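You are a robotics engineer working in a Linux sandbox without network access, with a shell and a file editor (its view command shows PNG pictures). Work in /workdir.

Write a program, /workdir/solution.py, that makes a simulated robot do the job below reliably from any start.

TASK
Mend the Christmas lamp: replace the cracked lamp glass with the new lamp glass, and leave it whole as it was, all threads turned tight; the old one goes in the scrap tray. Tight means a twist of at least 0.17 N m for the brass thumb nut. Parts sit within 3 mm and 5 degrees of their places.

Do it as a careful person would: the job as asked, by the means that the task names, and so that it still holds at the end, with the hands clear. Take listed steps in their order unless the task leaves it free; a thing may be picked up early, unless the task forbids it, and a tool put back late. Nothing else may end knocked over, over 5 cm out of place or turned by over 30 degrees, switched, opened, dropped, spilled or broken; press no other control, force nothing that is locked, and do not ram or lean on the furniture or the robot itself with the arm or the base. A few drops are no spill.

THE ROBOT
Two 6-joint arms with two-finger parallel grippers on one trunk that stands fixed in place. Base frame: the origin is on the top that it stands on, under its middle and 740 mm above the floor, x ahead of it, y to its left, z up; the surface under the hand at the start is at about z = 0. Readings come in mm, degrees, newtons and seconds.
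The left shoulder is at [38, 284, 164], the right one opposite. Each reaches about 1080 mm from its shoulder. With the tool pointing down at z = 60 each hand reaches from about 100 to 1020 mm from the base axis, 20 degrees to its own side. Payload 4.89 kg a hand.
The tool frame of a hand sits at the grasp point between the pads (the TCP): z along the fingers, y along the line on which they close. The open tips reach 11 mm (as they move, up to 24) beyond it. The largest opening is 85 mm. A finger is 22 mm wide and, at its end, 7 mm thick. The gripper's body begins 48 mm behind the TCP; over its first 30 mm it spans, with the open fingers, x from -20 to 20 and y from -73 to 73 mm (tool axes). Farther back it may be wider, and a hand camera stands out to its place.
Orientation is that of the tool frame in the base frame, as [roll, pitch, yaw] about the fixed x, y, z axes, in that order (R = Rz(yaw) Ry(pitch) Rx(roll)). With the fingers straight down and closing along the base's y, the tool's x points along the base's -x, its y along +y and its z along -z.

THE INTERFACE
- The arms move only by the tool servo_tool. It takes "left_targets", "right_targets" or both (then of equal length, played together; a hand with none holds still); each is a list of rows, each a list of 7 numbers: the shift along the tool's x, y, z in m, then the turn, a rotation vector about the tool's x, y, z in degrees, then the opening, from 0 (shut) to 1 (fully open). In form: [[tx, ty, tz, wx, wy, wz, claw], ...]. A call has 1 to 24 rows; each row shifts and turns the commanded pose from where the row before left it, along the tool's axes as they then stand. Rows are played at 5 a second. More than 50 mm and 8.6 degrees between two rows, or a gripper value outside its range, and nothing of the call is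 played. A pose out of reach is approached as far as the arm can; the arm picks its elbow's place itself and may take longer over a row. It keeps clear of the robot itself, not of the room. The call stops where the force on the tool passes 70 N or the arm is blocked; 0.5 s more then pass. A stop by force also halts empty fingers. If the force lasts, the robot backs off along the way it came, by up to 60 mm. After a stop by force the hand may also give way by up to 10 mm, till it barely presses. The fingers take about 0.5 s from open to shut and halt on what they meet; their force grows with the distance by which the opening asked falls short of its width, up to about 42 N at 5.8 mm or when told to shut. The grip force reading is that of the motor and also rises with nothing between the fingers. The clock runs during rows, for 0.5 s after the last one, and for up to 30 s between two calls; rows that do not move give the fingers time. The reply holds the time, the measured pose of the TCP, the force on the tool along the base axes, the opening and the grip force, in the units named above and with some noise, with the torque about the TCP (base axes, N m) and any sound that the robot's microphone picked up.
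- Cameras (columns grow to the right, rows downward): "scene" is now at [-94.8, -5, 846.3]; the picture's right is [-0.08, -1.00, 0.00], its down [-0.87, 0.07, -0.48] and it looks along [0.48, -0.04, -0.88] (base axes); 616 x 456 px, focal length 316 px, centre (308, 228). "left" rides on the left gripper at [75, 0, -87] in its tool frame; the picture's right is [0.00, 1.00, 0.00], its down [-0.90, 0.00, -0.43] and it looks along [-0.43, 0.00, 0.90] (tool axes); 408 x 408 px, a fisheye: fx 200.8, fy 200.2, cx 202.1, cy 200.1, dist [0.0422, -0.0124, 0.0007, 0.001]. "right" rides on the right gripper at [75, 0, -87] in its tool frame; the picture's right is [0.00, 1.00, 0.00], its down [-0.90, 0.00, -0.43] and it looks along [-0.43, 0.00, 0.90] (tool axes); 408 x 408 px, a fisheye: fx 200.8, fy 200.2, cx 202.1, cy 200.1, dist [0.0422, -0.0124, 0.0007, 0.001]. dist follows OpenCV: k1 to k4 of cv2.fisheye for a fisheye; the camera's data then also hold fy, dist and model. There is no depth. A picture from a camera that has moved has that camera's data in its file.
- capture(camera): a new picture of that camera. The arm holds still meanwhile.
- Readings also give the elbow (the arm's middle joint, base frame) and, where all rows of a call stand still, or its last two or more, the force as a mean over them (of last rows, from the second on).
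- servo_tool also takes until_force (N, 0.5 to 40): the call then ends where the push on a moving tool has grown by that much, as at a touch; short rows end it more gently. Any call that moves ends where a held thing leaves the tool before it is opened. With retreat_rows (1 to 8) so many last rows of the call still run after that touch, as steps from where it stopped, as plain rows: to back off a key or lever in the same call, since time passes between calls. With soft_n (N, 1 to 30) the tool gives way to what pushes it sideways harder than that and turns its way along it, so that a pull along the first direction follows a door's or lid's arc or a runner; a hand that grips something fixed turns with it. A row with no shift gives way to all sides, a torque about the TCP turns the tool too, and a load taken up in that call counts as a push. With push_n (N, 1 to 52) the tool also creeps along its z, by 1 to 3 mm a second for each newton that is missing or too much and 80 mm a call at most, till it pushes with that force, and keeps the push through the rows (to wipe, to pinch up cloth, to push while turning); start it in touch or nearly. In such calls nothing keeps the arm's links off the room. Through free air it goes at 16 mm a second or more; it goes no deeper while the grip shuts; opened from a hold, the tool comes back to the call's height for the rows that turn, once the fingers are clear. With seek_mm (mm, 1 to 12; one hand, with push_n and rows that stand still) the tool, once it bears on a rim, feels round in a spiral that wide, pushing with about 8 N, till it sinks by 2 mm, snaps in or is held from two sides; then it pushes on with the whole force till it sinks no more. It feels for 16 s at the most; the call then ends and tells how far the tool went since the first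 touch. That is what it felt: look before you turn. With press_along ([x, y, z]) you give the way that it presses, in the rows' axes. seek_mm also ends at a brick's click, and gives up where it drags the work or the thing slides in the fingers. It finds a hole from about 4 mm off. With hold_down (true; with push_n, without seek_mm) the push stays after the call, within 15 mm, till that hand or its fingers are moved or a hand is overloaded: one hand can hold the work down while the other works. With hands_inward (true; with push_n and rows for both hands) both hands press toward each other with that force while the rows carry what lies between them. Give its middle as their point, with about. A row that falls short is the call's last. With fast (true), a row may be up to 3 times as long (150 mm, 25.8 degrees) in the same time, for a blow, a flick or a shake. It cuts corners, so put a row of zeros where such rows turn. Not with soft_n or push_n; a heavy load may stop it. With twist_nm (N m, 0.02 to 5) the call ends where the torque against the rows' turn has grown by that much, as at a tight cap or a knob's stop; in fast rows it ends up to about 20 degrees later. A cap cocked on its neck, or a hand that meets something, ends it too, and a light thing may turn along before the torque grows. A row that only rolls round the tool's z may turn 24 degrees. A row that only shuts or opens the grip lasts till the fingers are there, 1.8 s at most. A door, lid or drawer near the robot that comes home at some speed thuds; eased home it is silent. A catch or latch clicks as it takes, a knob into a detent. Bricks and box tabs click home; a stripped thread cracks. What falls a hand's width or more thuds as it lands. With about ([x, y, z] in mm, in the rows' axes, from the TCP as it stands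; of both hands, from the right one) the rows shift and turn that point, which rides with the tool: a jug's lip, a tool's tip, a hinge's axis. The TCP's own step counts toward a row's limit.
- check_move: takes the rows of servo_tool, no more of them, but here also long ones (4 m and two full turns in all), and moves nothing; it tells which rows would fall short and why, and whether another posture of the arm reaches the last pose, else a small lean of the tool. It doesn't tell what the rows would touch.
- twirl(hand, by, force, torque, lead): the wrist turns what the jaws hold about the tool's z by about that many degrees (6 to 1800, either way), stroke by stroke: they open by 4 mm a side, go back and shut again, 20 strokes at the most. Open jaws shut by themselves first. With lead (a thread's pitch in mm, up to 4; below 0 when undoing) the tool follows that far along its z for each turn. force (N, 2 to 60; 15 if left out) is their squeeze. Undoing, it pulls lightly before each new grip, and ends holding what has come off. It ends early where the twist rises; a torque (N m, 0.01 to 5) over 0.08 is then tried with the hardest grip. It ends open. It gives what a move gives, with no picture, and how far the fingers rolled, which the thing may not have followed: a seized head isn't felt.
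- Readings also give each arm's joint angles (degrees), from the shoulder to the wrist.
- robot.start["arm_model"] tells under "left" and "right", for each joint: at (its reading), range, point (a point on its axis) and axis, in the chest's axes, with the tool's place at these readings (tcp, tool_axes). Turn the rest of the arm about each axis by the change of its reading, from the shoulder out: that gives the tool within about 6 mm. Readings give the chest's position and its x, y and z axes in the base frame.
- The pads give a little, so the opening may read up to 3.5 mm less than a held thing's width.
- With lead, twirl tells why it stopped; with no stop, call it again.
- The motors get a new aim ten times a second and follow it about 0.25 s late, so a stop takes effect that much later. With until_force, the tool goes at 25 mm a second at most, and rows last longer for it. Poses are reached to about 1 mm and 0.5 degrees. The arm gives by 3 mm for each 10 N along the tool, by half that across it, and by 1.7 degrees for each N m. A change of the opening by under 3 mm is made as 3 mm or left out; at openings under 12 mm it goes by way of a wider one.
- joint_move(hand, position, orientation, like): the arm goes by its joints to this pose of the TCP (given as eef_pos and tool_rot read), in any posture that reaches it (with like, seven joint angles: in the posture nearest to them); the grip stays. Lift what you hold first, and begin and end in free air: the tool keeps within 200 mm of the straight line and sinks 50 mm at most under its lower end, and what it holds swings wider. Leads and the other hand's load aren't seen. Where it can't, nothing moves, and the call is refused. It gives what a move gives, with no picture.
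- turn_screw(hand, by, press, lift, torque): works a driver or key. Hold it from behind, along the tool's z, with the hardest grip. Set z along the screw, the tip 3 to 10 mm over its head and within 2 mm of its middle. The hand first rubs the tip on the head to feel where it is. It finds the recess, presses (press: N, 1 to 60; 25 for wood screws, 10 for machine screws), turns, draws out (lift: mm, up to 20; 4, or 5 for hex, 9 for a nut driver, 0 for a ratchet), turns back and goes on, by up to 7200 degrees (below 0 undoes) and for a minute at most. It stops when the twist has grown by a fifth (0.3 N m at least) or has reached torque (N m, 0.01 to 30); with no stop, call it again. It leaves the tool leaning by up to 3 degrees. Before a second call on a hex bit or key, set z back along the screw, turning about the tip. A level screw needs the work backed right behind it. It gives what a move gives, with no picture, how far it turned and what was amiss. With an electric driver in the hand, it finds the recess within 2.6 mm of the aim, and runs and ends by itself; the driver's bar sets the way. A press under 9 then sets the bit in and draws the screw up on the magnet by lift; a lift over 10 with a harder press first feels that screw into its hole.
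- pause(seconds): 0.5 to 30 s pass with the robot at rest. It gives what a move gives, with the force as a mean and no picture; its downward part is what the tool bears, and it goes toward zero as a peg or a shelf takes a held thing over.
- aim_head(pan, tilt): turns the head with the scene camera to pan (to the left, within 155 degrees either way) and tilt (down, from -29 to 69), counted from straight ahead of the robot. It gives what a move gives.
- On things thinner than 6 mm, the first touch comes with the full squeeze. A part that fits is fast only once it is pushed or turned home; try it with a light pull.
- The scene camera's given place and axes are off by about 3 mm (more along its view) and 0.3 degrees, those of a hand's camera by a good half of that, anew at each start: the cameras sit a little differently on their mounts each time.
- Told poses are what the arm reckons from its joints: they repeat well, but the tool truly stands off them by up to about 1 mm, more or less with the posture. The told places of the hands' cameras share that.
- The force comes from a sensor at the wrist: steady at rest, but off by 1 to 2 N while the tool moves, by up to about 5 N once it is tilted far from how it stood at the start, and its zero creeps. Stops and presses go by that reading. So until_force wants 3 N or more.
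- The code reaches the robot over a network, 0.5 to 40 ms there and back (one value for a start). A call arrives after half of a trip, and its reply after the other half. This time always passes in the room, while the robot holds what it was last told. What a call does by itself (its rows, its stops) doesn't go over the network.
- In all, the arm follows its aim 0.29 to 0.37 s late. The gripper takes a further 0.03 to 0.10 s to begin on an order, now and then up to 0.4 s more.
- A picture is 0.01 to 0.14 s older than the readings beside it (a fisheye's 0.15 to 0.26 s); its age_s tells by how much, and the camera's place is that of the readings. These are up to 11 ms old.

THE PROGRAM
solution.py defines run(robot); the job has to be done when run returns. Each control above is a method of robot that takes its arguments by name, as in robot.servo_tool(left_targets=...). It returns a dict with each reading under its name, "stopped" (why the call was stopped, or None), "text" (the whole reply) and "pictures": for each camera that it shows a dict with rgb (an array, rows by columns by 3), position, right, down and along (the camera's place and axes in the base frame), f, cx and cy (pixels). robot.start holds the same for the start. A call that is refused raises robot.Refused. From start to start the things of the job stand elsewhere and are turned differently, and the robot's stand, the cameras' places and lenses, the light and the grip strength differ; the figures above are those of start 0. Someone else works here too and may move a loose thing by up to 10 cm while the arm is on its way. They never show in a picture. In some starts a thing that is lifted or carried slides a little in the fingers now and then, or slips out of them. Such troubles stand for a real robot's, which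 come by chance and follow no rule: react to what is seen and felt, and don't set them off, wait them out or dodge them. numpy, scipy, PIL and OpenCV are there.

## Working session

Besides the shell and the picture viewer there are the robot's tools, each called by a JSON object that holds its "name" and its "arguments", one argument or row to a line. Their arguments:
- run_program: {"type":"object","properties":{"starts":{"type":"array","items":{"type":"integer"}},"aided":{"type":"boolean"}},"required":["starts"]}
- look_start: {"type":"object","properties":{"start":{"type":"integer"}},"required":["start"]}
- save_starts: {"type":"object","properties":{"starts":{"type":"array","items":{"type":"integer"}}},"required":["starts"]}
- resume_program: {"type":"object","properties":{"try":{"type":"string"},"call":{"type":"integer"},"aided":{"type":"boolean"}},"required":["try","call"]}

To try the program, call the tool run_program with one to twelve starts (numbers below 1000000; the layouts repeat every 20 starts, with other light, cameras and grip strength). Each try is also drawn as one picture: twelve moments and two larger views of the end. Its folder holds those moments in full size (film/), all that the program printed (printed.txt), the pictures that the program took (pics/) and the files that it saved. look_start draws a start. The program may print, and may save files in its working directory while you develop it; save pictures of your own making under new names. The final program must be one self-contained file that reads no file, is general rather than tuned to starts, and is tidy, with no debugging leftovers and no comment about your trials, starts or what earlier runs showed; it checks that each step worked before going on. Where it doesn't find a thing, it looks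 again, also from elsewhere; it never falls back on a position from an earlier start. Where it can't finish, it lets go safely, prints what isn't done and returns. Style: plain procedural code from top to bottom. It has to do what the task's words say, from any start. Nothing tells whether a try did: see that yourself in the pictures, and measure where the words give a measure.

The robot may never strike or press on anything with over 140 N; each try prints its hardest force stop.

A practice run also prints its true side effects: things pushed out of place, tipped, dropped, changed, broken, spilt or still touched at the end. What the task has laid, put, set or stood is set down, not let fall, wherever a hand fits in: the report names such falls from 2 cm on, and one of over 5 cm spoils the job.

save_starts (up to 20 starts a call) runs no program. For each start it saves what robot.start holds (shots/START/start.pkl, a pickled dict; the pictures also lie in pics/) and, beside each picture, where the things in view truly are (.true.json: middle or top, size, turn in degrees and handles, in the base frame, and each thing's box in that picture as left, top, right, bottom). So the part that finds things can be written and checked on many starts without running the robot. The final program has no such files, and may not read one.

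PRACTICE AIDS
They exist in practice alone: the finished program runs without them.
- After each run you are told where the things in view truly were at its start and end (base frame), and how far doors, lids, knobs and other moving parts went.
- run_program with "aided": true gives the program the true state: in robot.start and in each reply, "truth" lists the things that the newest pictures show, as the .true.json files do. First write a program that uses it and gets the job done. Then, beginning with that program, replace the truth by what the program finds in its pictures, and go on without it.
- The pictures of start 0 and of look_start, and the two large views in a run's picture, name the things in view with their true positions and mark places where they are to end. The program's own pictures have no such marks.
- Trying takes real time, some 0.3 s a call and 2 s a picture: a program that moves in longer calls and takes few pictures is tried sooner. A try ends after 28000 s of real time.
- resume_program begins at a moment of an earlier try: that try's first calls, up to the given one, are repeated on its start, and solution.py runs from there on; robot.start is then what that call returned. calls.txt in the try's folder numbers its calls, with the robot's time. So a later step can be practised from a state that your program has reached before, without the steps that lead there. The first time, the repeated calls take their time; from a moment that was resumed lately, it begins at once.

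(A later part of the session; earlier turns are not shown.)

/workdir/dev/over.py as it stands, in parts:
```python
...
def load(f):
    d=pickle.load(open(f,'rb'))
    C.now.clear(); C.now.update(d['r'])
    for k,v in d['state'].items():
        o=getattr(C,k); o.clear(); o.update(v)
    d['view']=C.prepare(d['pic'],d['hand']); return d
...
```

{"name": "run_program", "arguments": {
  "starts": [36,37,38,39,40,41,42,43,44,45,46,47],
  "aided": true
}}

```text
start 36: the program ran to its end; ended at 954 s after 605 calls; force stops 0; side effects: none; picture: runs/026_start36/film.png
truly, at the start (base frame, mm): new lamp glass middle [444.0, 214.0, 52.0], turned -77.0 degrees; lamp roof middle [315.0, -20.0, 135.0], turned -90.0 degrees; brass thumb nut middle [315.0, 30.0, 128.0], turned -90.0 degrees; brass thumb nut middle [315.0, -70.0, 128.0], turned -90.0 degrees; cracked lamp glass middle [315.0, -20.0, 74.0], turned -90.0 degrees; scrap tray top [375.0, -240.0, 13.0], turned -90.0 degrees; scrap tray middle [375.0, -240.0, 19.0], turned -90.0 degrees; lamp leaflet middle [610.0, -20.0, 133.0], turned -90.0 degrees; lamp foot middle [315.0, -20.0, 70.0], turned -90.0 degrees; grey project board middle [345.0, -20.0, 5.0], turned -90.0 degrees
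truly, at the end (base frame, mm): new lamp glass middle [315.0, -19.0, 74.0], turned -116.0 degrees; lamp roof middle [315.0, -20.0, 135.0], turned -90.0 degrees; brass thumb nut middle [315.0, 30.0, 128.0], turned -2.0 degrees; brass thumb nut middle [315.0, -70.0, 128.0], turned -15.0 degrees; cracked lamp glass middle [372.0, -241.0, 56.0], turned -80.0 degrees; scrap tray top [375.0, -240.0, 13.0], turned -90.0 degrees; scrap tray middle [375.0, -240.0, 19.0], turned -90.0 degrees
LEFT
The second nut slipped out of the fingers; taking it again.
The cracked glass slipped out of the fingers; taking it again.
The lamp is mended.

start 37: the program ran to its end; ended at 766 s after 480 calls; force stops 0; side effects: none; picture: runs/026_start37/film.png
truly, at the start (base frame, mm): new lamp glass middle [231.0, 201.0, 52.0], turned 69.0 degrees; lamp roof middle [265.0, 30.0, 135.0], turned -90.0 degrees; brass thumb nut middle [265.0, 80.0, 128.0], turned -90.0 degrees; brass thumb nut middle [265.0, -20.0, 128.0], turned -90.0 degrees; cracked lamp glass middle [265.0, 30.0, 74.0], turned -90.0 degrees; scrap tray top [325.0, -190.0, 13.0], turned -90.0 degrees; lamp leaflet middle [560.0, 30.0, 133.0], turned -90.0 degrees; scrap tray middle [325.0, -190.0, 19.0], turned -90.0 degrees
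truly, at the end (base frame, mm): new lamp glass middle [264.0, 29.0, 74.0], turned 43.0 degrees; lamp roof middle [264.0, 29.0, 135.0], turned -91.0 degrees; brass thumb nut middle [265.0, 79.0, 128.0], turned -127.0 degrees; brass thumb nut middle [264.0, -21.0, 128.0], turned -89.0 degrees; cracked lamp glass middle [327.0, -191.0, 56.0], turned -89.0 degrees; scrap tray top [325.0, -190.0, 13.0], turned -90.0 degrees; scrap tray middle [325.0, -190.0, 19.0], turned -90.0 degrees
The roof slipped out of the fingers; taking it again.
The second nut slipped out of the fingers; taking it again.
The lamp is mended.

start 38: the program ran to its end; ended at 779 s after 498 calls; force stops 0; side effects: none; picture: runs/026_start38/film.png
truly, at the start (base frame, mm): new lamp glass middle [314.0, 110.0, 52.0], turned -34.0 degrees; lamp roof middle [315.0, -70.0, 135.0], turned -90.0 degrees; brass thumb nut middle [315.0, -20.0, 128.0], turned -90.0 degrees; brass thumb nut middle [315.0, -120.0, 128.0], turned -90.0 degrees; cracked lamp glass middle [315.0, -70.0, 74.0], turned -90.0 degrees; scrap tray top [375.0, -290.0, 13.0], turned -90.0 degrees; lamp leaflet middle [610.0, -70.0, 133.0], turned -90.0 degrees; grey project board middle [345.0, -70.0, 5.0], turned -90.0 degrees; lamp foot middle [315.0, -70.0, 70.0], turned -90.0 degrees
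truly, at the end (base frame, mm): new lamp glass middle [315.0, -69.0, 74.0], turned -48.0 degrees; lamp roof middle [316.0, -70.0, 135.0], turned -90.0 degrees; brass thumb nut middle [316.0, -20.0, 128.0], turned -37.0 degrees; brass thumb nut middle [315.0, -120.0, 128.0], turned 4.0 degrees; cracked lamp glass middle [378.0, -290.0, 56.0], turned -86.0 degrees; scrap tray top [375.0, -290.0, 13.0], turned -90.0 degrees; scrap tray middle [375.0, -290.0, 19.0], turned -90.0 degrees
LEFT
The roof slipped out of the fingers; taking it again.
The cracked glass slipped out of the fingers; taking it again.
The roof slipped out of the fingers; taking it again.
The lamp is mended.

start 39: the program ran to its end; ended at 890 s after 558 calls; force stops 0; side effects: none; picture: runs/026_start39/film.png
truly, at the start (base frame, mm): new lamp glass middle [371.0, 259.0, 52.0], turned -109.0 degrees; lamp roof middle [315.0, 30.0, 135.0], turned -90.0 degrees; brass thumb nut middle [315.0, 80.0, 128.0], turned -90.0 degrees; brass thumb nut middle [315.0, -20.0, 128.0], turned -90.0 degrees; cracked lamp glass middle [315.0, 30.0, 74.0], turned -90.0 degrees; scrap tray top [375.0, -190.0, 13.0], turned -90.0 degrees; lamp leaflet middle [610.0, 30.0, 133.0], turned -90.0 degrees; scrap tray middle [375.0, -190.0, 19.0], turned -90.0 degrees; lamp foot middle [315.0, 30.0, 70.0], turned -90.0 degrees; grey project board middle [345.0, 30.0, 5.0], turned -90.0 degrees
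truly, at the end (base frame, mm): new lamp glass middle [314.0, 30.0, 74.0], turned -147.0 degrees; lamp roof middle [315.0, 29.0, 135.0], turned -90.0 degrees; brass thumb nut middle [315.0, 79.0, 128.0], turned 0.0 degrees; brass thumb nut middle [315.0, -21.0, 128.0], turned -55.0 degrees; cracked lamp glass middle [379.0, -190.0, 56.0], turned -91.0 degrees; scrap tray top [375.0, -190.0, 13.0], turned -90.0 degrees; scrap tray middle [375.0, -190.0, 19.0], turned -90.0 degrees
LEFT
The first nut slipped out of the fingers; taking it again.
The second nut slipped out of the fingers; taking it again.
The second nut slipped out of the fingers; taking it again.
The lamp is mended.

start 40: the program ran to its end; ended at 673 s after 388 calls; force stops 0; side effects: none; picture: runs/026_start40/film.png
truly, at the start (base frame, mm): new lamp glass middle [347.0, 238.0, 52.0], turned -175.0 degrees; lamp roof middle [315.0, -20.0, 135.0], turned -90.0 degrees; brass thumb nut middle [315.0, 30.0, 128.0], turned -90.0 degrees; brass thumb nut middle [315.0, -70.0, 128.0], turned -90.0 degrees; cracked lamp glass middle [315.0, -20.0, 74.0], turned -90.0 degrees; scrap tray top [375.0, -240.0, 13.0], turned -90.0 degrees; lamp leaflet middle [610.0, -20.0, 133.0], turned -90.0 degrees; scrap tray middle [375.0, -240.0, 19.0], turned -90.0 degrees
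truly, at the end (base frame, mm): new lamp glass middle [315.0, -20.0, 74.0], turned 146.0 degrees; lamp roof middle [315.0, -20.0, 135.0], turned -90.0 degrees; brass thumb nut middle [315.0, 30.0, 128.0], turned -88.0 degrees; brass thumb nut middle [315.0, -70.0, 128.0], turned 17.0 degrees; cracked lamp glass middle [372.0, -241.0, 56.0], turned -90.0 degrees; scrap tray top [375.0, -240.0, 13.0], turned -90.0 degrees; scrap tray middle [375.0, -240.0, 19.0], turned -90.0 degrees
The lamp is mended.

start 41: the program ran to its end; ended at 795 s after 519 calls; force stops 0; side effects: none; picture: runs/026_start41/film.png
truly, at the start (base frame, mm): new lamp glass middle [261.0, 211.0, 52.0], turned -145.0 degrees; lamp roof middle [265.0, 30.0, 135.0], turned -90.0 degrees; brass thumb nut middle [265.0, 80.0, 128.0], turned -90.0 degrees; brass thumb nut middle [265.0, -20.0, 128.0], turned -90.0 degrees; cracked lamp glass middle [265.0, 30.0, 74.0], turned -90.0 degrees; scrap tray top [325.0, -190.0, 13.0], turned -90.0 degrees; lamp leaflet middle [560.0, 30.0, 133.0], turned -90.0 degrees; scrap tray middle [325.0, -190.0, 19.0], turned -90.0 degrees
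truly, at the end (base frame, mm): new lamp glass middle [266.0, 29.0, 74.0], turned -169.0 degrees; lamp roof middle [266.0, 30.0, 135.0], turned -90.0 degrees; brass thumb nut middle [266.0, 79.0, 128.0], turned -121.0 degrees; brass thumb nut middle [265.0, -21.0, 128.0], turned 2.0 degrees; cracked lamp glass middle [325.0, -190.0, 56.0], turned -90.0 degrees; scrap tray top [325.0, -190.0, 13.0], turned -90.0 degrees; scrap tray middle [325.0, -190.0, 19.0], turned -90.0 degrees
The roof slipped out of the fingers; taking it again.
The second nut slipped out of the fingers; taking it again.
The lamp is mended.

start 42: the program ran to its end; ended at 492 s after 271 calls; force stops 0; side effects: none; picture: runs/026_start42/film.png
truly, at the start (base frame, mm): new lamp glass middle [280.0, 180.0, 52.0], turned 112.0 degrees; lamp roof middle [265.0, 30.0, 135.0], turned -90.0 degrees; brass thumb nut middle [265.0, 80.0, 128.0], turned -90.0 degrees; brass thumb nut middle [265.0, -20.0, 128.0], turned -90.0 degrees; cracked lamp glass middle [265.0, 30.0, 74.0], turned -90.0 degrees; scrap tray top [325.0, -190.0, 13.0], turned -90.0 degrees; lamp leaflet middle [560.0, 30.0, 133.0], turned -90.0 degrees; grey project board middle [295.0, 30.0, 5.0], turned -90.0 degrees; lamp foot middle [265.0, 30.0, 70.0], turned -90.0 degrees; scrap tray middle [325.0, -190.0, 19.0], turned -90.0 degrees
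truly, at the end (base frame, mm): new lamp glass middle [280.0, 180.0, 52.0], turned 112.0 degrees; lamp roof middle [298.0, 281.0, 28.0], turned -54.0 degrees; brass thumb nut middle [402.0, 147.0, 17.0], turned 136.0 degrees; brass thumb nut middle [383.0, 206.0, 17.0], turned 58.0 degrees; cracked lamp glass middle [266.0, 30.0, 74.0], turned -90.0 degrees; scrap tray top [325.0, -190.0, 13.0], turned -90.0 degrees; scrap tray middle [325.0, -190.0, 19.0], turned -90.0 degrees
LEFT
The second nut slipped out of the fingers; taking it again.
The roof slipped out of the fingers; taking it again.
The roof slipped out of the fingers; taking it again.
Stopped: the right arm was stopped on its way: stopped in row 3 (right hand): the held thing left the tool; the commanded pose is now the measured one.
Not done: lift the roof off.
Not done: put the cracked glass in the tray.
Not done: put the new glass in.
Not done: put the roof back.
Not done: screw the first nut tight.
Not done: screw the second nut tight.

start 43: the program ran to its end; ended at 796 s after 513 calls; force stops 0; side effects: xl nut0 is still touched; picture: runs/026_start43/film.png
truly, at the start (base frame, mm): new lamp glass middle [382.0, 254.0, 52.0], turned -34.0 degrees; lamp roof middle [315.0, -20.0, 135.0], turned -90.0 degrees; brass thumb nut middle [315.0, 30.0, 128.0], turned -90.0 degrees; brass thumb nut middle [315.0, -70.0, 128.0], turned -90.0 degrees; cracked lamp glass middle [315.0, -20.0, 74.0], turned -90.0 degrees; scrap tray top [375.0, -240.0, 13.0], turned -90.0 degrees; lamp leaflet middle [610.0, -20.0, 133.0], turned -90.0 degrees; scrap tray middle [375.0, -240.0, 19.0], turned -90.0 degrees; lamp foot middle [315.0, -20.0, 70.0], turned -90.0 degrees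; grey project board middle [345.0, -20.0, 5.0], turned -90.0 degrees
truly, at the end (base frame, mm): new lamp glass middle [315.0, -20.0, 74.0], turned -74.0 degrees; lamp roof middle [316.0, -20.0, 136.0], turned -90.0 degrees; brass thumb nut middle [210.0, 493.0, 185.0], turned 123.0 degrees; brass thumb nut middle [315.0, -70.0, 128.0], turned 0.0 degrees; cracked lamp glass middle [379.0, -239.0, 56.0], turned -90.0 degrees; scrap tray top [375.0, -240.0, 13.0], turned -90.0 degrees; scrap tray middle [375.0, -240.0, 19.0], turned -90.0 degrees
LEFT
The second nut slipped out of the fingers; taking it again.
Stopped: the second nut cannot be set down.
Not done: screw the second nut tight.
The left hand stays where it is: the second nut cannot be set down.

start 44: the program ran to its end; ended at 789 s after 519 calls; force stops 0; side effects: none; picture: runs/026_start44/film.png
truly, at the start (base frame, mm): new lamp glass middle [344.0, 248.0, 52.0], turned 140.0 degrees; lamp roof middle [265.0, -70.0, 135.0], turned -90.0 degrees; brass thumb nut middle [265.0, -20.0, 128.0], turned -90.0 degrees; brass thumb nut middle [265.0, -120.0, 128.0], turned -90.0 degrees; cracked lamp glass middle [265.0, -70.0, 74.0], turned -90.0 degrees; scrap tray top [325.0, -290.0, 13.0], turned -90.0 degrees; lamp leaflet middle [560.0, -70.0, 133.0], turned -90.0 degrees; scrap tray middle [325.0, -290.0, 19.0], turned -90.0 degrees
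truly, at the end (base frame, mm): new lamp glass middle [267.0, -70.0, 74.0], turned 100.0 degrees; lamp roof middle [267.0, -69.0, 135.0], turned -90.0 degrees; brass thumb nut middle [266.0, -20.0, 128.0], turned -50.0 degrees; brass thumb nut middle [266.0, -120.0, 128.0], turned 6.0 degrees; cracked lamp glass middle [323.0, -291.0, 56.0], turned -106.0 degrees; scrap tray top [325.0, -290.0, 13.0], turned -90.0 degrees; scrap tray middle [325.0, -290.0, 19.0], turned -90.0 degrees
LEFT
The roof slipped out of the fingers; taking it again.
The lamp is mended.

start 45: the program ran to its end; ended at 1059 s after 644 calls; force stops 0; side effects: none; picture: runs/026_start45/film.png
truly, at the start (base frame, mm): new lamp glass middle [413.0, 248.0, 52.0], turned -107.0 degrees; lamp roof middle [315.0, -20.0, 135.0], turned -90.0 degrees; brass thumb nut middle [315.0, 30.0, 128.0], turned -90.0 degrees; brass thumb nut middle [315.0, -70.0, 128.0], turned -90.0 degrees; cracked lamp glass middle [315.0, -20.0, 74.0], turned -90.0 degrees; scrap tray top [375.0, -240.0, 13.0], turned -90.0 degrees; lamp leaflet middle [616.0, -23.0, 133.0], turned -90.0 degrees; scrap tray middle [375.0, -240.0, 19.0], turned -90.0 degrees; grey project board middle [345.0, -20.0, 5.0], turned -90.0 degrees; lamp foot middle [315.0, -20.0, 70.0], turned -90.0 degrees
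truly, at the end (base frame, mm): new lamp glass middle [316.0, -19.0, 74.0], turned 169.0 degrees; lamp roof middle [315.0, -19.0, 135.0], turned -90.0 degrees; brass thumb nut middle [315.0, 31.0, 128.0], turned -108.0 degrees; brass thumb nut middle [315.0, -69.0, 128.0], turned 151.0 degrees; cracked lamp glass middle [377.0, -240.0, 56.0], turned -90.0 degrees; scrap tray top [375.0, -240.0, 13.0], turned -90.0 degrees; scrap tray middle [375.0, -240.0, 19.0], turned -90.0 degrees
LEFT
The first nut slipped out of the fingers; taking it again.
The first nut slipped out of the fingers; taking it again.
The first nut slipped out of the fingers; taking it again.
The second nut slipped out of the fingers; taking it again.
The roof slipped out of the fingers; taking it again.
The lamp is mended.

start 46: the program ran to its end; ended at 1049 s after 637 calls; force stops 0; side effects: none; picture: runs/026_start46/film.png
truly, at the start (base frame, mm): new lamp glass middle [450.0, 277.0, 52.0], turned -88.0 degrees; lamp roof middle [315.0, -20.0, 135.0], turned -90.0 degrees; brass thumb nut middle [315.0, 30.0, 128.0], turned -90.0 degrees; brass thumb nut middle [315.0, -70.0, 128.0], turned -90.0 degrees; cracked lamp glass middle [315.0, -20.0, 74.0], turned -90.0 degrees; scrap tray top [375.0, -240.0, 13.0], turned -90.0 degrees; lamp leaflet middle [610.0, -20.0, 133.0], turned -90.0 degrees; scrap tray middle [375.0, -240.0, 19.0], turned -90.0 degrees; lamp foot middle [315.0, -20.0, 70.0], turned -90.0 degrees; grey project board middle [345.0, -20.0, 5.0], turned -90.0 degrees
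truly, at the end (base frame, mm): new lamp glass middle [315.0, -20.0, 74.0], turned -107.0 degrees; lamp roof middle [315.0, -19.0, 135.0], turned -90.0 degrees; brass thumb nut middle [315.0, 30.0, 128.0], turned 139.0 degrees; brass thumb nut middle [315.0, -70.0, 128.0], turned 34.0 degrees; cracked lamp glass middle [379.0, -240.0, 56.0], turned -90.0 degrees; scrap tray top [375.0, -240.0, 13.0], turned -90.0 degrees; scrap tray middle [375.0, -240.0, 19.0], turned -90.0 degrees
The second nut slipped out of the fingers; taking it again.
The new glass slipped out of the fingers; taking it again.
The roof slipped out of the fingers; taking it again.
The lamp is mended.

start 47: the program ran to its end; ended at 430 s after 251 calls; force stops 0; side effects: none; picture: runs/026_start47/film.png
truly, at the start (base frame, mm): new lamp glass middle [373.0, 250.0, 52.0], turned -56.0 degrees; lamp roof middle [315.0, 30.0, 135.0], turned -90.0 degrees; brass thumb nut middle [315.0, 80.0, 128.0], turned -90.0 degrees; brass thumb nut middle [315.0, -20.0, 128.0], turned -90.0 degrees; cracked lamp glass middle [315.0, 30.0, 74.0], turned -90.0 degrees; scrap tray top [375.0, -190.0, 13.0], turned -90.0 degrees; lamp leaflet middle [613.0, 34.0, 133.0], turned -90.0 degrees; scrap tray middle [375.0, -190.0, 19.0], turned -90.0 degrees; lamp foot middle [315.0, 30.0, 70.0], turned -90.0 degrees; grey project board middle [345.0, 30.0, 5.0], turned -90.0 degrees
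truly, at the end (base frame, mm): new lamp glass middle [373.0, 250.0, 52.0], turned -56.0 degrees; lamp roof middle [315.0, 30.0, 136.0], turned -90.0 degrees; brass thumb nut middle [517.0, 160.0, 12.0], turned -179.0 degrees; brass thumb nut middle [452.0, 178.0, 17.0], turned -26.0 degrees; cracked lamp glass middle [315.0, 30.0, 74.0], turned -90.0 degrees; scrap tray top [375.0, -190.0, 13.0], turned -90.0 degrees; scrap tray middle [375.0, -190.0, 19.0], turned -90.0 degrees
LEFT
The second nut slipped out of the fingers; taking it again.
Stopped: the second nut cannot be gripped.
Not done: unscrew the second nut.
Not done: lift the roof off.
Not done: put the cracked glass in the tray.
Not done: put the new glass in.
Not done: put the roof back.
Not done: screw the first nut tight.
Not done: screw the second nut tight.
```

```bash
cd /workdir && grep -v "spot \(tray\|cracked\|new\)\|twist_of\|wind_back" runs/026_start42/log.txt | awk '$1>=270' | cut -c1-200 | head -100
```

```text
  272      lower over -0.3 off [ 0.3 -0.2] at [329.6 156.   35.4] F [0.4, 0.6, -0.8] T [-0.05, 0.09, 0.05]
  275    > put_aside left
  275      aside_pose [388.6 115.   35.4] yaw -60 lean 35 arm 57 hand 34
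  282      pic 020 left
  282      spot first nut True [382.9 206.5   9. ] yaw -149.7 tilt 0.0 q[0.87, 0.87, 0.85] err [-0.1  0.5 -0.5] yaw 0.0 ttilt 0
  282      aside_pose [388.6 115.   35.4] yaw -60 lean 35 arm 57 hand 34
  295      lower over -0.1 off [-0.9 -0.5] at [387.7 114.5  35.3] F [1.1, 1.1, -0.3] T [-0.08, 0.13, 0.1]
  297    > take second nut
  310      pic 021 right
  310      spot second nut True [380.5 125.7   9. ] yaw -44.5 tilt 0.0 q[1.0] err [-0.5 -0.3 -0.5] yaw 0.0 ttilt 180
  310      spot first nut True [382.6 206.4   9. ] yaw -149.7 tilt 0.0 q[0.87, 0.87, 0.87] err [-0.4  0.4 -0.5] yaw 0.0 ttilt 0
  310      grasp_pose [380.5 125.7  37. ] yaw 76 lean 0 [ 0.  0. -1.] room 30
  319      pic 022 right
  319      identify second nut [380.6 125.8  24. ] moved [ 0.1  0.1 15. ] tilt 180.0 q 0.87 n79 err [-0.4 -0.2 -0.5] yaw 0.0 ttilt 180
  324      pic 023 right
  324      spot second nut True [380.3 125.7  24. ] yaw 135.5 tilt 180.0 q[0.85, 0.85, 0.85] err [-0.7 -0.3 -0.5] yaw 0.0 ttilt 180
  324      spot first nut True [382.3 206.6   9. ] yaw -149.7 tilt 0.0 q[0.89, 0.89, 0.91] err [-0.7  0.6 -0.5] yaw 0.0 ttilt 0
  324      grasp_pose [378.3 118.   36.5] yaw 76 lean 20 [-0.3  0.  -0.9] room 24
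  335      pic 024 right
  335      identify second nut [380.6 125.9  24. ] moved [0.3 0.2 0. ] tilt 180.0 q 0.85 n3 err [-0.4 -0.1 -0.5] yaw 0.0 ttilt 180
  339      lower over -0.7 off [-0.1 -0.2] at [378.5 118.   35.7] F [-0.5, 0.0, -0.3] T [0.01, -0.04, 0.04]
  343    > put_aside right
  343      aside_pose [401.3   3.5  33.9] yaw 90 lean 60 arm 29 hand 27
  350      pic 025 right
  350      spot first nut False [382.3 206.6   9. ] yaw -149.7 tilt 0.0 q[0.0, 0.0, 0.0] err [-0.7  0.6 -0.5] yaw 0.0 ttilt 0
  350      aside_pose [401.3   3.5  33.9] yaw 90 lean 60 arm 29 hand 27
  366      lower over -0.5 off [-1.1  0.1] at [400.2   3.6  33.4] F [1.1, -0.1, 2.7] T [0.24, 0.02, -0.14]
  368    > take second nut
  374      pic 026 right
  374      identify second nut [405.    9.7   9. ] moved [ 0.2 -0.2  0. ] tilt 0.0 q 1.00 n4 err [ 0.  -0.3 -0.5] yaw 0.0 ttilt 0
  374      spot second nut True [405.    9.7   9. ] yaw -6.0 tilt 0.0 q[] err [ 0.  -0.3 -0.5] yaw 0.0 ttilt 0
  374      spot first nut True [383.1 207.    9. ] yaw -149.7 tilt 0.0 q[0.92] err [ 0.1  1.  -0.5] yaw 0.0 ttilt 0
  374      grasp_pose [405.    9.7  37. ] yaw 54 lean 0 [ 0.  0. -1.] room 37
  383      pic 027 right
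  383      identify second nut [404.9   9.9   9. ] moved [-0.2  0.2  0. ] tilt 0.0 q 0.83 n79 err [-0.1 -0.1 -0.5] yaw 0.0 ttilt 0
  388      lower over 0.1 off [0.1 0.4] at [405.   10.3  37.1] F [0.0, 0.4, 0.3] T [-0.04, 0.01, 0.02]
  391      pic 028 right
  391      see_hold 0.13 hold [ 0.5 -0.  28. ] tilt 179.5 q[0.89, 0.9, 0.97] err [-0.  -0.1 -0.5] yaw 0.0 ttilt 0
  393    aside_pose [402.3 146.3  37.1] yaw 90 lean 0 arm 67 hand 36
  398    pic 029 right
  398    spot first nut True [382.7 206.6   9. ] yaw -149.7 tilt 0.0 q[0.98] err [-0.3  0.6 -0.5] yaw 0.0 ttilt 0
  398    aside_pose [402.3 146.3  37.1] yaw 90 lean 0 arm 67 hand 36
  407    pic 030 right
  407    see_hold 0.18 hold [ 0.4  0.1 28. ] tilt 179.5 q[0.97] err [ 0.5 -0.3 -0.1] yaw 0.0 ttilt 0
  410    lower over 0.0 off [0.4 0.9] at [402.7 147.2  37.1] F [-0.1, 0.6, 1.1] T [-0.06, 0.01, 0.03]
  412  > transfer roof
  412    > take roof
  418      pic 031 right
  418      spot lamp True [265.3  30.5   9. ] yaw 90.3 tilt 0.0 q[0.96] err [0.3 0.5 0. ] yaw 0.3 ttilt 0
  418      spot first nut True [382.5 207.1   9. ] yaw -149.7 tilt 0.0 q[0.92] err [-0.5  1.1 -0.5] yaw 0.0 ttilt 0
  418      spot second nut True [402.4 147.3   9. ] yaw 30.4 tilt 0.0 q[0.91] err [ 0.4  0.3 -0.5] yaw 0.0 ttilt 0
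  418      grasp_pose [265.3  30.5 162. ] yaw 0 lean 0 [ 0.  0. -1.] room 9
  423      pic 032 right
  423      locate roof [265.5  30.4 116. ] moved [ 0.2 -0.1  0. ] yaw 0.0 tilt 0.0 q[0.72, 0.72, 0.72] err [-0.5  0.4 -0.5] yaw 0.3 ttilt 0
  431      lower over -0.5 off [-0.6 -0.2] at [264.9  30.2 161.5] F [-0.2, 0.0, 0.7] T [0.01, -0.02, 0.04]
  434      pic 033 right
  434      see_hold 0.20 hold [-0.5 -0.1 45.6] tilt 179.8 q[1.0] err [-0.6  0.3 -0.5] yaw 0.3 ttilt 0
  436    aside_pose [202.2 207.1  54.7] yaw 0 lean 0 arm 35 hand 28
  438    INJECT roof [  1.5  35.6 191. ]
  441    > take roof
  446      pic 034 right
  446      identify roof [373.5  14.3  40.4] moved [-15.6   4.8  31.4] tilt 128.5 q 1.00 n78 err [-1.2  0.9  0.3] yaw 15.6 ttilt 125
  446      identify roof [373.3  14.   40.3] moved [-3.1  2.9  0.9] tilt 128.2 q 0.96 n3 err [-0.5  3.8  0.2] yaw 7.6 ttilt 125
  446      identify roof [371.8  15.7  43.3] moved [-13.1 -30.4   3.9] tilt 125.5 q 1.00 n75 err [-2.5  1.5  4. ] yaw 18.5 ttilt 125
  446      identify roof [309.2  77.  146.2] moved [ 4.  -2.8 25.2] tilt 40.9 q 0.51 n75 err [-73.8  57.8 132.9] yaw 62.3 ttilt 125
  446      identify roof [340.3  34.7 112.8] moved [ 2.7  3.2 -8.2] tilt 22.4 q 0.89 n75 err [-41.4  25.1 102.8] yaw 16.0 ttilt 125
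  446      spot roof True [371.8  15.7  43.3] yaw -84.5 tilt 125.5 q[] err [-2.5  1.5  4. ] yaw 18.5 ttilt 125
  451      pic 035 right
  451      spot roof True [374.   15.1  41.3] yaw -84.6 tilt 126.6 q[0.88, 1.0, 0.99] err [-0.9  0.4  1.7] yaw 18.4 ttilt 125
  451      spot first nut False [382.5 207.1   9. ] yaw -149.7 tilt 0.0 q[0.0, 0.0, 0.0] err [-0.5  1.1 -0.5] yaw 0.0 ttilt 0
  451      spot second nut True [403.6 151.9   9. ] yaw 30.4 tilt 0.0 q[0.9] err [ 1.6  4.9 -0.5] yaw 0.0 ttilt 0
  451      grasp_pose [406.8   1.3  39.7] yaw -23 lean 27 [ 0.4 -0.1 -0.9] room 33
  462      pic 036 right
  462      identify roof [374.1  15.   41.3] moved [ 0.1 -0.1  0. ] tilt 126.6 q 0.99 n1 err [-0.7  0.3  1.7] yaw 18.5 ttilt 125
  466      lower over 0.1 off [-0. -0.] at [406.9   1.2  39.9] F [-0.7, 0.9, 0.4] T [-0.08, -0.1, 0.08]
  470    > put_aside right
  470      aside_pose [233.9 286.1  65. ] yaw 60 lean 20 arm 28 hand 25
  474      TEXT ['the left upper arm leant on something, up to 18 N'] [360.3, 459.9, 348.9] [272.5, 352.4, 196.8]
  477      TEXT ['the left upper arm leant on something, up to 6 N'] [360.3, 459.8, 348.9] [272.2, 352.7, 196.5]
  478      pic 037 right
  478      spot first nut True [382.2 206.6   9. ] yaw -149.7 tilt 0.0 q[0.95] err [-0.8  0.6 -0.5] yaw 0.0 ttilt 0
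  478      spot second nut True [401.8 147.6   9. ] yaw 30.4 tilt 0.0 q[0.93] err [-0.2  0.6 -0.5] yaw 0.0 ttilt 0
  478      aside_pose [233.9 286.1  65. ] yaw 60 lean 20 arm 28 hand 25
  478      TEXT ['right hand out of reach, approached as far as the arm can: row 2 (row 2: the arm would meet the other arm; short by 20.0 mm and 0.0 degrees)', 'the left upper arm leant on something,
  481      TEXT ['the left upper arm leant on something, up to 15 N'] [360.3, 459.5, 348.9] [248.9, 304.6, 199.4]
  484      ! put_aside Dropped('roof')
  484    > take roof
  484      TEXT ['the left upper arm leant on something, up to 18 N', 'heard: thud', 'stopped in row 3 (right hand): the held thing left the tool; the commanded pose is now the measured one'] [360.3, 
  485      ! take Unfinished('the right arm was stopped on its way: stopped in row 3 (right hand): the held thing left the tool; the commanded pose is now the measured one')
  485    ! transfer Unfinished('the right arm was stopped on its way: stopped in row 3 (right hand): the held thing left the tool; the commanded pose is now the measured one')
  492  END cpu 24
```

```bash
cd /workdir && grep -v "spot \(tray\|cracked\|new\)\|twist_of\|wind_back" runs/026_start43/log.txt | awk '$1>=600' | cut -c1-200 | head -70
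```

```text
  607      pic 059 right
  607      spot second nut False [315.  -15.2   9. ] yaw 170.2 tilt 0.0 q(12) err [  -0.    54.8 -111.5] yaw 0.0 ttilt 0
  615      pic 060 right
  615      spot second nut False [315.  -15.2   9. ] yaw 170.2 tilt 0.0 q(12) err [  -0.    54.8 -111.5] yaw 0.0 ttilt 0
  628      pic 061 right
  628      spot second nut False [315.  -15.2   9. ] yaw 170.2 tilt 0.0 q(12) err [  -0.    54.8 -111.5] yaw 0.0 ttilt 0
  636      pic 062 right
  636      identify second nut [ 312.7 -182.    10. ] moved [  5.1  15.1 -11.4] tilt 6.3 q 0.58 n91 err [  -2.4 -111.2 -110.6] yaw 0.0 ttilt 0
  636      identify second nut [ 324.  -202.5   31.2] moved [-9.4 -1.3 10. ] tilt 90.0 q 0.58 n79 err [   1.5 -131.6  -96.8] yaw 0.0 ttilt 0
  636      spot second nut False [315.  -15.2   9. ] yaw 170.2 tilt 0.0 q[] err [  -0.    54.8 -111.5] yaw 0.0 ttilt 0
  645      pic 063 right
  645      identify second nut [141.8 501.3  12.4] moved [ 2.3  0.3 12.4] tilt 90.0 q 0.93 n88 err [-0.7  1.4 -0.6] yaw 0.0 ttilt 90
  645      identify second nut [142.3 490.5  12.4] moved [16.4 10.4  0. ] tilt 90.0 q 0.50 n79 err [-12.2 -16.4  -0.6] yaw 0.0 ttilt 90
  645      spot second nut True [141.8 501.3  12.4] yaw 144.0 tilt 90.0 q[] err [-0.7  1.4 -0.6] yaw 0.0 ttilt 90
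  645      TEXT ['right hand out of reach, approached as far as the arm can: row 2 (row 2: the arm would meet the other arm; short by 37.0 mm and 4.0 degrees)'] [361.4, 459.4, 351.5] [295.9, 328.8, 28
  652      pic 064 right
  652      spot second nut True [141.9 501.5  12.4] yaw 144.4 tilt 90.0 q[1.0] err [-0.7  1.5 -0.6] yaw 0.0 ttilt 90
  657      TEXT ["left hand out of reach, approached as far as the arm can: row 13 (row 13: the arm would meet the robot's body; short by 5.0 mm and 4.0 degrees)"] [247.0, 451.1, 284.9] [363.7, -459.8
  662      pic 065 left
  662      spot second nut True [142.5 499.1  12.4] yaw 145.0 tilt 90.0 q[0.81, 0.85, 0.85] err [-0.2 -0.7 -0.6] yaw 0.0 ttilt 90
  662      grasp_pose [151.3 511.6  28.1] yaw -125 lean 20 [-0.3  0.  -0.9] room 281
  662      TEXT ["left hand out of reach, approached as far as the arm can: row 2 (row 2: the arm would meet the robot's body; short by 4.0 mm and 3.0 degrees)"] [236.0, 500.7, 251.4] [363.7, -459.8, 
  674      pic 066 left
  674      identify second nut [142.5 499.   12.4] moved [-0.  -0.2  0. ] tilt 90.0 q 0.83 n79 err [-0.4 -0.8 -0.6] yaw 0.0 ttilt 90
  676      TEXT ["left hand out of reach, approached as far as the arm can: row 1 (row 1: the arm would meet the robot's body; short by 7.0 mm and 0.0 degrees)"] [156.5, 519.0, 53.9] [363.7, -459.8, 3
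  677      feel_to STOP short left [-1.7 -1.7 -7. ] at [156.5 519.   53.9] F [-0.3, 0.1, 1.4] T [0.03, -0.08, 0.03]
  681      TEXT ["left hand out of reach, approached as far as the arm can: row 2 (row 2: the arm would meet the robot's body; short by 0.0 mm and 7.0 degrees)"] [164.4, 530.0, 197.9] [360.3, -459.7, 
  682      TEXT ["left hand out of reach, approached as far as the arm can: row 1 (row 1: the arm would meet the robot's body; short by 38.0 mm and 5.0 degrees)"] [164.3, 530.0, 197.9] [360.3, -459.7,
  683      pic 067 left
  683      spot second nut True [143.  499.   12.4] yaw 145.9 tilt 90.0 q[0.78, 0.81, 0.81] err [ 0.2 -0.8 -0.6] yaw 0.0 ttilt 90
  683      grasp_pose [151.5 511.6  28.1] yaw -124 lean 20 [-0.3  0.  -0.9] room 282
  683      TEXT ["left hand out of reach, approached as far as the arm can: row 1 (row 1: the arm would meet the robot's body; short by 2.0 mm and 7.0 degrees)"] [164.3, 530.0, 197.9] [360.3, -459.7, 
  692      pic 068 left
  692      identify second nut [142.7 498.6  12.4] moved [-0.3 -0.4  0. ] tilt 90.0 q 0.79 n79 err [-0.2 -1.1 -0.6] yaw 0.0 ttilt 90
  692      TEXT ["left hand out of reach, approached as far as the arm can: row 1 (row 1: the arm would meet the robot's body; short by 4.0 mm and 0.0 degrees)"] [156.5, 519.8, 55.4] [360.3, -459.8, 3
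  694      TEXT ["left hand out of reach, approached as far as the arm can: row 1 (row 1: the arm would meet the robot's body; short by 9.0 mm and 1.0 degrees)"] [156.5, 519.7, 55.5] [360.3, -459.7, 3
  695      feel_to STOP short left [-1.6 -2.7 -8.6] at [156.5 519.7  55.5] F [-0.3, 0.1, 1.7] T [0.05, -0.08, 0.03]
  698      TEXT ["left hand out of reach, approached as far as the arm can: row 2 (row 2: the arm would meet the robot's body; short by 0.0 mm and 7.0 degrees)"] [165.0, 531.7, 197.6] [360.3, -459.8, 
  699      TEXT ["left hand out of reach, approached as far as the arm can: row 1 (row 1: the arm would meet the robot's body; short by 38.0 mm and 4.0 degrees)"] [164.9, 531.8, 197.7] [360.3, -459.8,
  701      pic 069 left
  701      spot second nut True [142.9 499.   12.4] yaw 144.9 tilt 90.0 q[0.81, 0.81, 0.81] err [ 0.2 -0.8 -0.6] yaw 0.0 ttilt 90
  701      grasp_pose [151.7 511.5  28.1] yaw -125 lean 20 [-0.3  0.  -0.9] room 280
  701      TEXT ["left hand out of reach, approached as far as the arm can: row 1 (row 1: the arm would meet the robot's body; short by 1.0 mm and 7.0 degrees)"] [164.9, 531.8, 197.7] [360.3, -459.8, 
  710      pic 070 left
  710      identify second nut [142.7 498.9  12.4] moved [-0.2 -0.1  0. ] tilt 90.0 q 0.76 n79 err [-0.2 -0.8 -0.6] yaw 0.0 ttilt 90
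  710      TEXT ["left hand out of reach, approached as far as the arm can: row 1 (row 1: the arm would meet the robot's body; short by 4.0 mm and 1.0 degrees)"] [156.7, 519.4, 54.9] [360.3, -459.8, 3
  712      TEXT ["left hand out of reach, approached as far as the arm can: row 1 (row 1: the arm would meet the robot's body; short by 8.0 mm and 1.0 degrees)"] [156.8, 519.3, 54.9] [360.3, -459.8, 3
  713      feel_to STOP short left [-1.9 -1.9 -8. ] at [156.8 519.3  54.9] F [-0.9, 0.9, 2.3] T [-0.02, -0.18, 0.08]
  716      TEXT ["left hand out of reach, approached as far as the arm can: row 2 (row 2: the arm would meet the robot's body; short by 0.0 mm and 7.0 degrees)"] [165.0, 530.7, 198.3] [360.3, -459.6, 
  717      TEXT ["left hand out of reach, approached as far as the arm can: row 1 (row 1: the arm would meet the robot's body; short by 38.0 mm and 5.0 degrees)"] [164.9, 530.7, 198.3] [360.3, -459.6,
  718      pic 071 left
  718      spot second nut True [143.3 498.9  12.4] yaw 146.6 tilt 90.0 q[0.81, 0.79, 0.84] err [ 0.4 -0.9 -0.6] yaw 0.0 ttilt 90
  718      grasp_pose [154.4 515.7  27.5] yaw 57 lean 35 [ 0.6 -0.  -0.8] room 291
  718      TEXT ["left hand out of reach, approached as far as the arm can: row 23 (row 23: the arm would meet the robot's body; short by 1.0 mm and 7.0 degrees)"] [176.6, 550.0, 199.0] [360.3, -459.7
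  734      pic 072 left
  734      identify second nut [142.5 499.   12.4] moved [-0.7  0.1  0. ] tilt 90.0 q 0.78 n79 err [-0.2 -0.9 -0.6] yaw 0.0 ttilt 90
  739      lower over -0.2 off [-0.2  0.4] at [153.7 516.   27.1] F [-0.4, 1.3, 2.9] T [0.03, -0.17, 0.1]
  742    > put_aside left
  742      aside_pose [445.7 147.7  39.1] yaw -30 lean 20 arm 96 hand 47
  744      TEXT ["left hand out of reach, approached as far as the arm can: row 5 (row 5: the arm would meet the robot's body; short by 0.0 mm and 7.0 degrees)"] [166.8, 534.7, 204.3] [360.3, -459.8, 
  746      TEXT ["left hand out of reach, approached as far as the arm can: row 1 (row 1: the arm would meet the robot's body; short by 39.0 mm and 6.0 degrees)"] [166.8, 534.8, 204.3] [360.3, -459.7,
  747      pic 073 left
  747      aside_pose [447.9 149.7  39.1] yaw -60 lean 20 arm 135 hand 42
  747      TEXT ["left hand out of reach, approached as far as the arm can: row 1 (row 1: the arm would meet the robot's body; short by 30.0 mm and 7.0 degrees)"] [166.8, 534.8, 204.3] [360.3, -459.7,
  748      TEXT ["left hand out of reach, approached as far as the arm can: row 1 (row 1: the arm would meet the robot's body; short by 27.0 mm and 7.0 degrees)"] [166.8, 534.8, 204.3] [360.3, -459.7,
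  749      TEXT ["left hand out of reach, approached as far as the arm can: row 1 (row 1: the arm would meet the robot's body; short by 20.0 mm and 5.0 degrees)"] [166.8, 534.8, 204.3] [360.3, -459.7,
  751      feel_to STOP short left [ 273.3 -397.9 -129.5] at [174.6 547.6 190.6] F [-1.4, 0.2, 0.4] T [-0.01, -0.21, 0.02]
  751      aside_pose [365.6 187.6  39.1] yaw -30 lean 20 arm 126 hand 83
  752      TEXT ["left hand out of reach, approached as far as the arm can: row 1 (row 1: the arm would meet the robot's body; short by 5.0 mm and 1.0 degrees)"] [193.0, 518.6, 204.3] [360.3, -459.7, 
  754      pic 074 left
```

```bash
cd /workdir && grep -v "spot \(tray\|cracked\|new\)\|twist_of\|wind_back" runs/026_start47/log.txt | awk '$1>=230' | cut -c1-200 | head -70
```

```text
  233    > take second nut
  242      pic 016 right
  242      spot second nut False [340.4 101.    9. ] yaw -169.3 tilt 0.0 q(12) err [-111.6  -77.    -0.5] yaw 0.0 ttilt 0
  247      pic 017 right
  247      spot second nut False [340.4 101.    9. ] yaw -169.3 tilt 0.0 q(12) err [-111.6  -77.    -0.5] yaw 0.0 ttilt 0
  250      pic 018 right
  250      spot second nut False [340.4 101.    9. ] yaw -169.3 tilt 0.0 q(12) err [-111.6  -77.    -0.5] yaw 0.0 ttilt 0
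  255      pic 019 right
  255      identify second nut [511.6 154.2  21.2] moved [ 3.4 -7.  12.2] tilt 90.0 q 0.83 n91 err [-2.   1.3  2.2] yaw 0.0 ttilt 90
  255      spot second nut True [511.6 154.2  21.2] yaw 19.7 tilt 90.0 q[] err [-2.   1.3  2.2] yaw 0.0 ttilt 90
  264      pic 020 right
  264      spot second nut True [510.8 153.7  20.9] yaw 3.3 tilt 89.5 q[0.57, 0.61, 0.78] err [-0.6  1.2  2. ] yaw 0.0 ttilt 90
  271      pic 021 left
  271      spot second nut True [511.3 152.4  20.9] yaw -0.6 tilt 89.5 q[0.92] err [ 0.3 -0.1  2. ] yaw 0.0 ttilt 90
  271      spot first nut True [451.9 177.8   9. ] yaw 120.0 tilt 0.0 q[0.98] err [-0.1 -0.2 -0.5] yaw 0.0 ttilt 0
  271      grasp_pose [506.1 169.2  40.8] yaw -91 lean 24 [-0.3  0.3 -0.9] room -8
  282      pic 022 left
  282      identify second nut [511.3 152.4  19.9] moved [-0.   0.1 -1.1] tilt 91.2 q 0.90 n3 err [ 0.1 -0.1  0.7] yaw 0.0 ttilt 90
  288      lower over 9.1 off [-2.7  2.7] at [502.9 172.4  47.5] F [-0.3, 1.1, -0.4] T [-0.19, -0.09, -0.02]
  294      pic 023 left
  294      spot second nut True [513.2 152.9  19.9] yaw 179.9 tilt 91.2 q[0.95] err [-0.7  0.4  2.7] yaw 0.0 ttilt 91
  294      spot first nut True [452.1 178.3   9. ] yaw 120.0 tilt 0.0 q[1.0] err [ 0.1  0.3 -0.5] yaw 0.0 ttilt 0
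  294      grasp_pose [508.  168.3  39.3] yaw -90 lean 22 [-0.3  0.3 -0.9] room -10
  304      pic 024 left
  304      identify second nut [513.3 153.2  18.8] moved [ 0.1  0.3 -1. ] tilt 90.2 q 0.87 n79 err [-0.6  0.7  1.8] yaw 0.0 ttilt 91
  310      lower over 1.5 off [-0.9  0.2] at [507.5 168.5  39.9] F [-1.1, 1.5, 0.0] T [-0.25, -0.09, -0.01]
  319      pic 025 left
  319      spot second nut True [516.2 152.1  18.8] yaw 128.3 tilt 90.2 q[0.95] err [-0.8 -0.4  6.8] yaw 0.0 ttilt 90
  319      spot first nut True [451.5 178.1   9. ] yaw 120.0 tilt 0.0 q[1.0] err [-0.5  0.1 -0.5] yaw 0.0 ttilt 0
  319      grasp_pose [511.4 160.1  37.2] yaw -90 lean 15 [ 0.1  0.3 -1. ] room -13
  329      pic 026 left
  329      identify second nut [516.6 153.1  15. ] moved [ 0.4  1.  -3.8] tilt 90.2 q 0.81 n79 err [-0.5  0.6  3. ] yaw 0.0 ttilt 90
  334      lower over 8.1 off [-2. -1.] at [509.7 160.   41.2] F [-0.5, 1.1, 0.2] T [-0.17, -0.06, -0.02]
  340      pic 027 left
  340      spot second nut True [516.8 152.4  15. ] yaw 128.2 tilt 90.2 q[0.85, 0.82, 0.8] err [-0.1 -0.1  3. ] yaw 0.0 ttilt 90
  340      spot first nut True [451.9 177.9   9. ] yaw 120.0 tilt 0.0 q[1.0] err [-0.1 -0.1 -0.5] yaw 0.0 ttilt 0
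  340      grasp_pose [511.8 169.4  34.7] yaw -90 lean 25 [-0.3  0.3 -0.9] room -16
  351      pic 028 left
  351      identify second nut [512.1 156.2  15.1] moved [-4.7  3.8  0. ] tilt 90.0 q 0.58 n79 err [-1.8  3.   3.1] yaw 0.0 ttilt 90
  358      pic 029 left
  358      spot second nut True [512.4 156.   15.1] yaw 156.2 tilt 90.0 q[0.72, 0.67, 0.72] err [-1.5  2.8  3.1] yaw 0.0 ttilt 90
  358      spot first nut True [451.8 178.1   9. ] yaw 120.0 tilt 0.0 q[0.98] err [-0.2  0.1 -0.5] yaw 0.0 ttilt 0
  358      grasp_pose [506.9 156.2  34.4] yaw -114 lean 33 [ 0.5  0.3 -0.8] room -9
  369      pic 030 left
  369      identify second nut [516.1 152.2  15.7] moved [ 3.6 -3.8  0.6] tilt 90.3 q 0.91 n79 err [-0.9 -0.3  3.7] yaw 0.0 ttilt 90
  377      pic 031 left
  377      spot second nut True [516.9 152.2  15.7] yaw -95.6 tilt 90.3 q[0.82, 0.82, 0.88] err [-0.1 -0.3  3.7] yaw 0.0 ttilt 90
  377      spot first nut True [451.9 178.1   9. ] yaw 120.1 tilt 0.0 q[0.94] err [-0.1  0.1 -0.5] yaw 0.0 ttilt 0
  377      grasp_pose [510.5 160.1  34.9] yaw -90 lean 19 [ 0.1  0.3 -0.9] room -13
  387      pic 032 left
  387      identify second nut [516.7 152.9  14.7] moved [-0.2  0.7 -1. ] tilt 87.9 q 0.76 n79 err [-0.6  0.4  3. ] yaw 0.0 ttilt 90
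  396      lower over 4.5 off [-0.4 -0.5] at [511.  159.3  39.1] F [-1.1, 1.5, 0.2] T [-0.24, -0.09, -0.06]
  402      pic 033 left
  402      spot second nut True [519.5 152.5  14.7] yaw 12.4 tilt 87.9 q[0.65, 0.65, 0.65] err [2.7 0.  3. ] yaw 0.0 ttilt 90
  402      spot first nut True [451.7 178.2   9. ] yaw 120.1 tilt 0.0 q[1.0] err [-0.3  0.2 -0.5] yaw 0.0 ttilt 0
  402      grasp_pose [514.9 159.7  33.7] yaw -92 lean 16 [ 0.1  0.2 -1. ] room -18
  412      pic 034 left
  412      identify second nut [517.  152.3  12. ] moved [-2.5 -0.2 -2.7] tilt 87.9 q 0.83 n79 err [ 0.  -0.2  0.3] yaw 0.0 ttilt 90
  420      lower over 7.3 off [-1.5 -0.5] at [510.7 158.9  38.2] F [-0.7, 0.7, 0.8] T [-0.13, -0.09, -0.01]
  422      ! take Unfinished('the second nut cannot be gripped')
  422    ! transfer Unfinished('the second nut cannot be gripped')
  430  END cpu 18
```

```bash
cd /workdir && python3 - <<'E'
import glob,cv2,numpy as np
fs=sorted(glob.glob('shots/*/pics/*scene.png'))[:20]
print(len(fs))
ims=[cv2.resize(cv2.imread(f),(385,285)) for f in fs[:12]]
cv2.imwrite('/tmp/m.png',np.vstack([np.hstack(ims[i:i+4]) for i in (0,4,8)]))
import pickle
s=pickle.load(open(sorted(glob.glob('shots/*/start.pkl'))[0],'rb'))
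print(s['arm_model']['left'])
E
```

```text
20
{'at': [9.31, -0.36, 0.01, 91.07, 90.71, 89.99, 9.35], 'range': [[-170.0, 170.0], [-95.0, 112.0], [0.0, 0.0], [2.0, 164.0], [-66.0, 273.0], [-170.0, 170.0], [-175.0, 175.0]], 'point': [[60.0, 420.0, 0.0], [37.7, 283.8, 0.0], [37.7, 283.8, 0.0], [56.3, 413.5, 425.0], [443.1, 350.1, 420.2], [422.5, 224.8, 420.2], [521.2, 208.6, 320.2]], 'axis': [[0.0, 0.0, -1.0], [0.1618, 0.9868, 0.0], [0.0, 0.0, 0.0], [0.1618, 0.9868, 0.0], [-0.1618, -0.9868, 0.0], [0.9868, -0.1618, 0.0], [0.0, 0.0001, 1.0]], 'slides': [False, False, False, False, False, False, False], 'tcp': [521.2, 208.6, 178.1], 'tool_axes': [[-1.0, -0.0007, 0.0], [-0.0007, 1.0, -0.0001], [0.0, -0.0001, -1.0]]}
```

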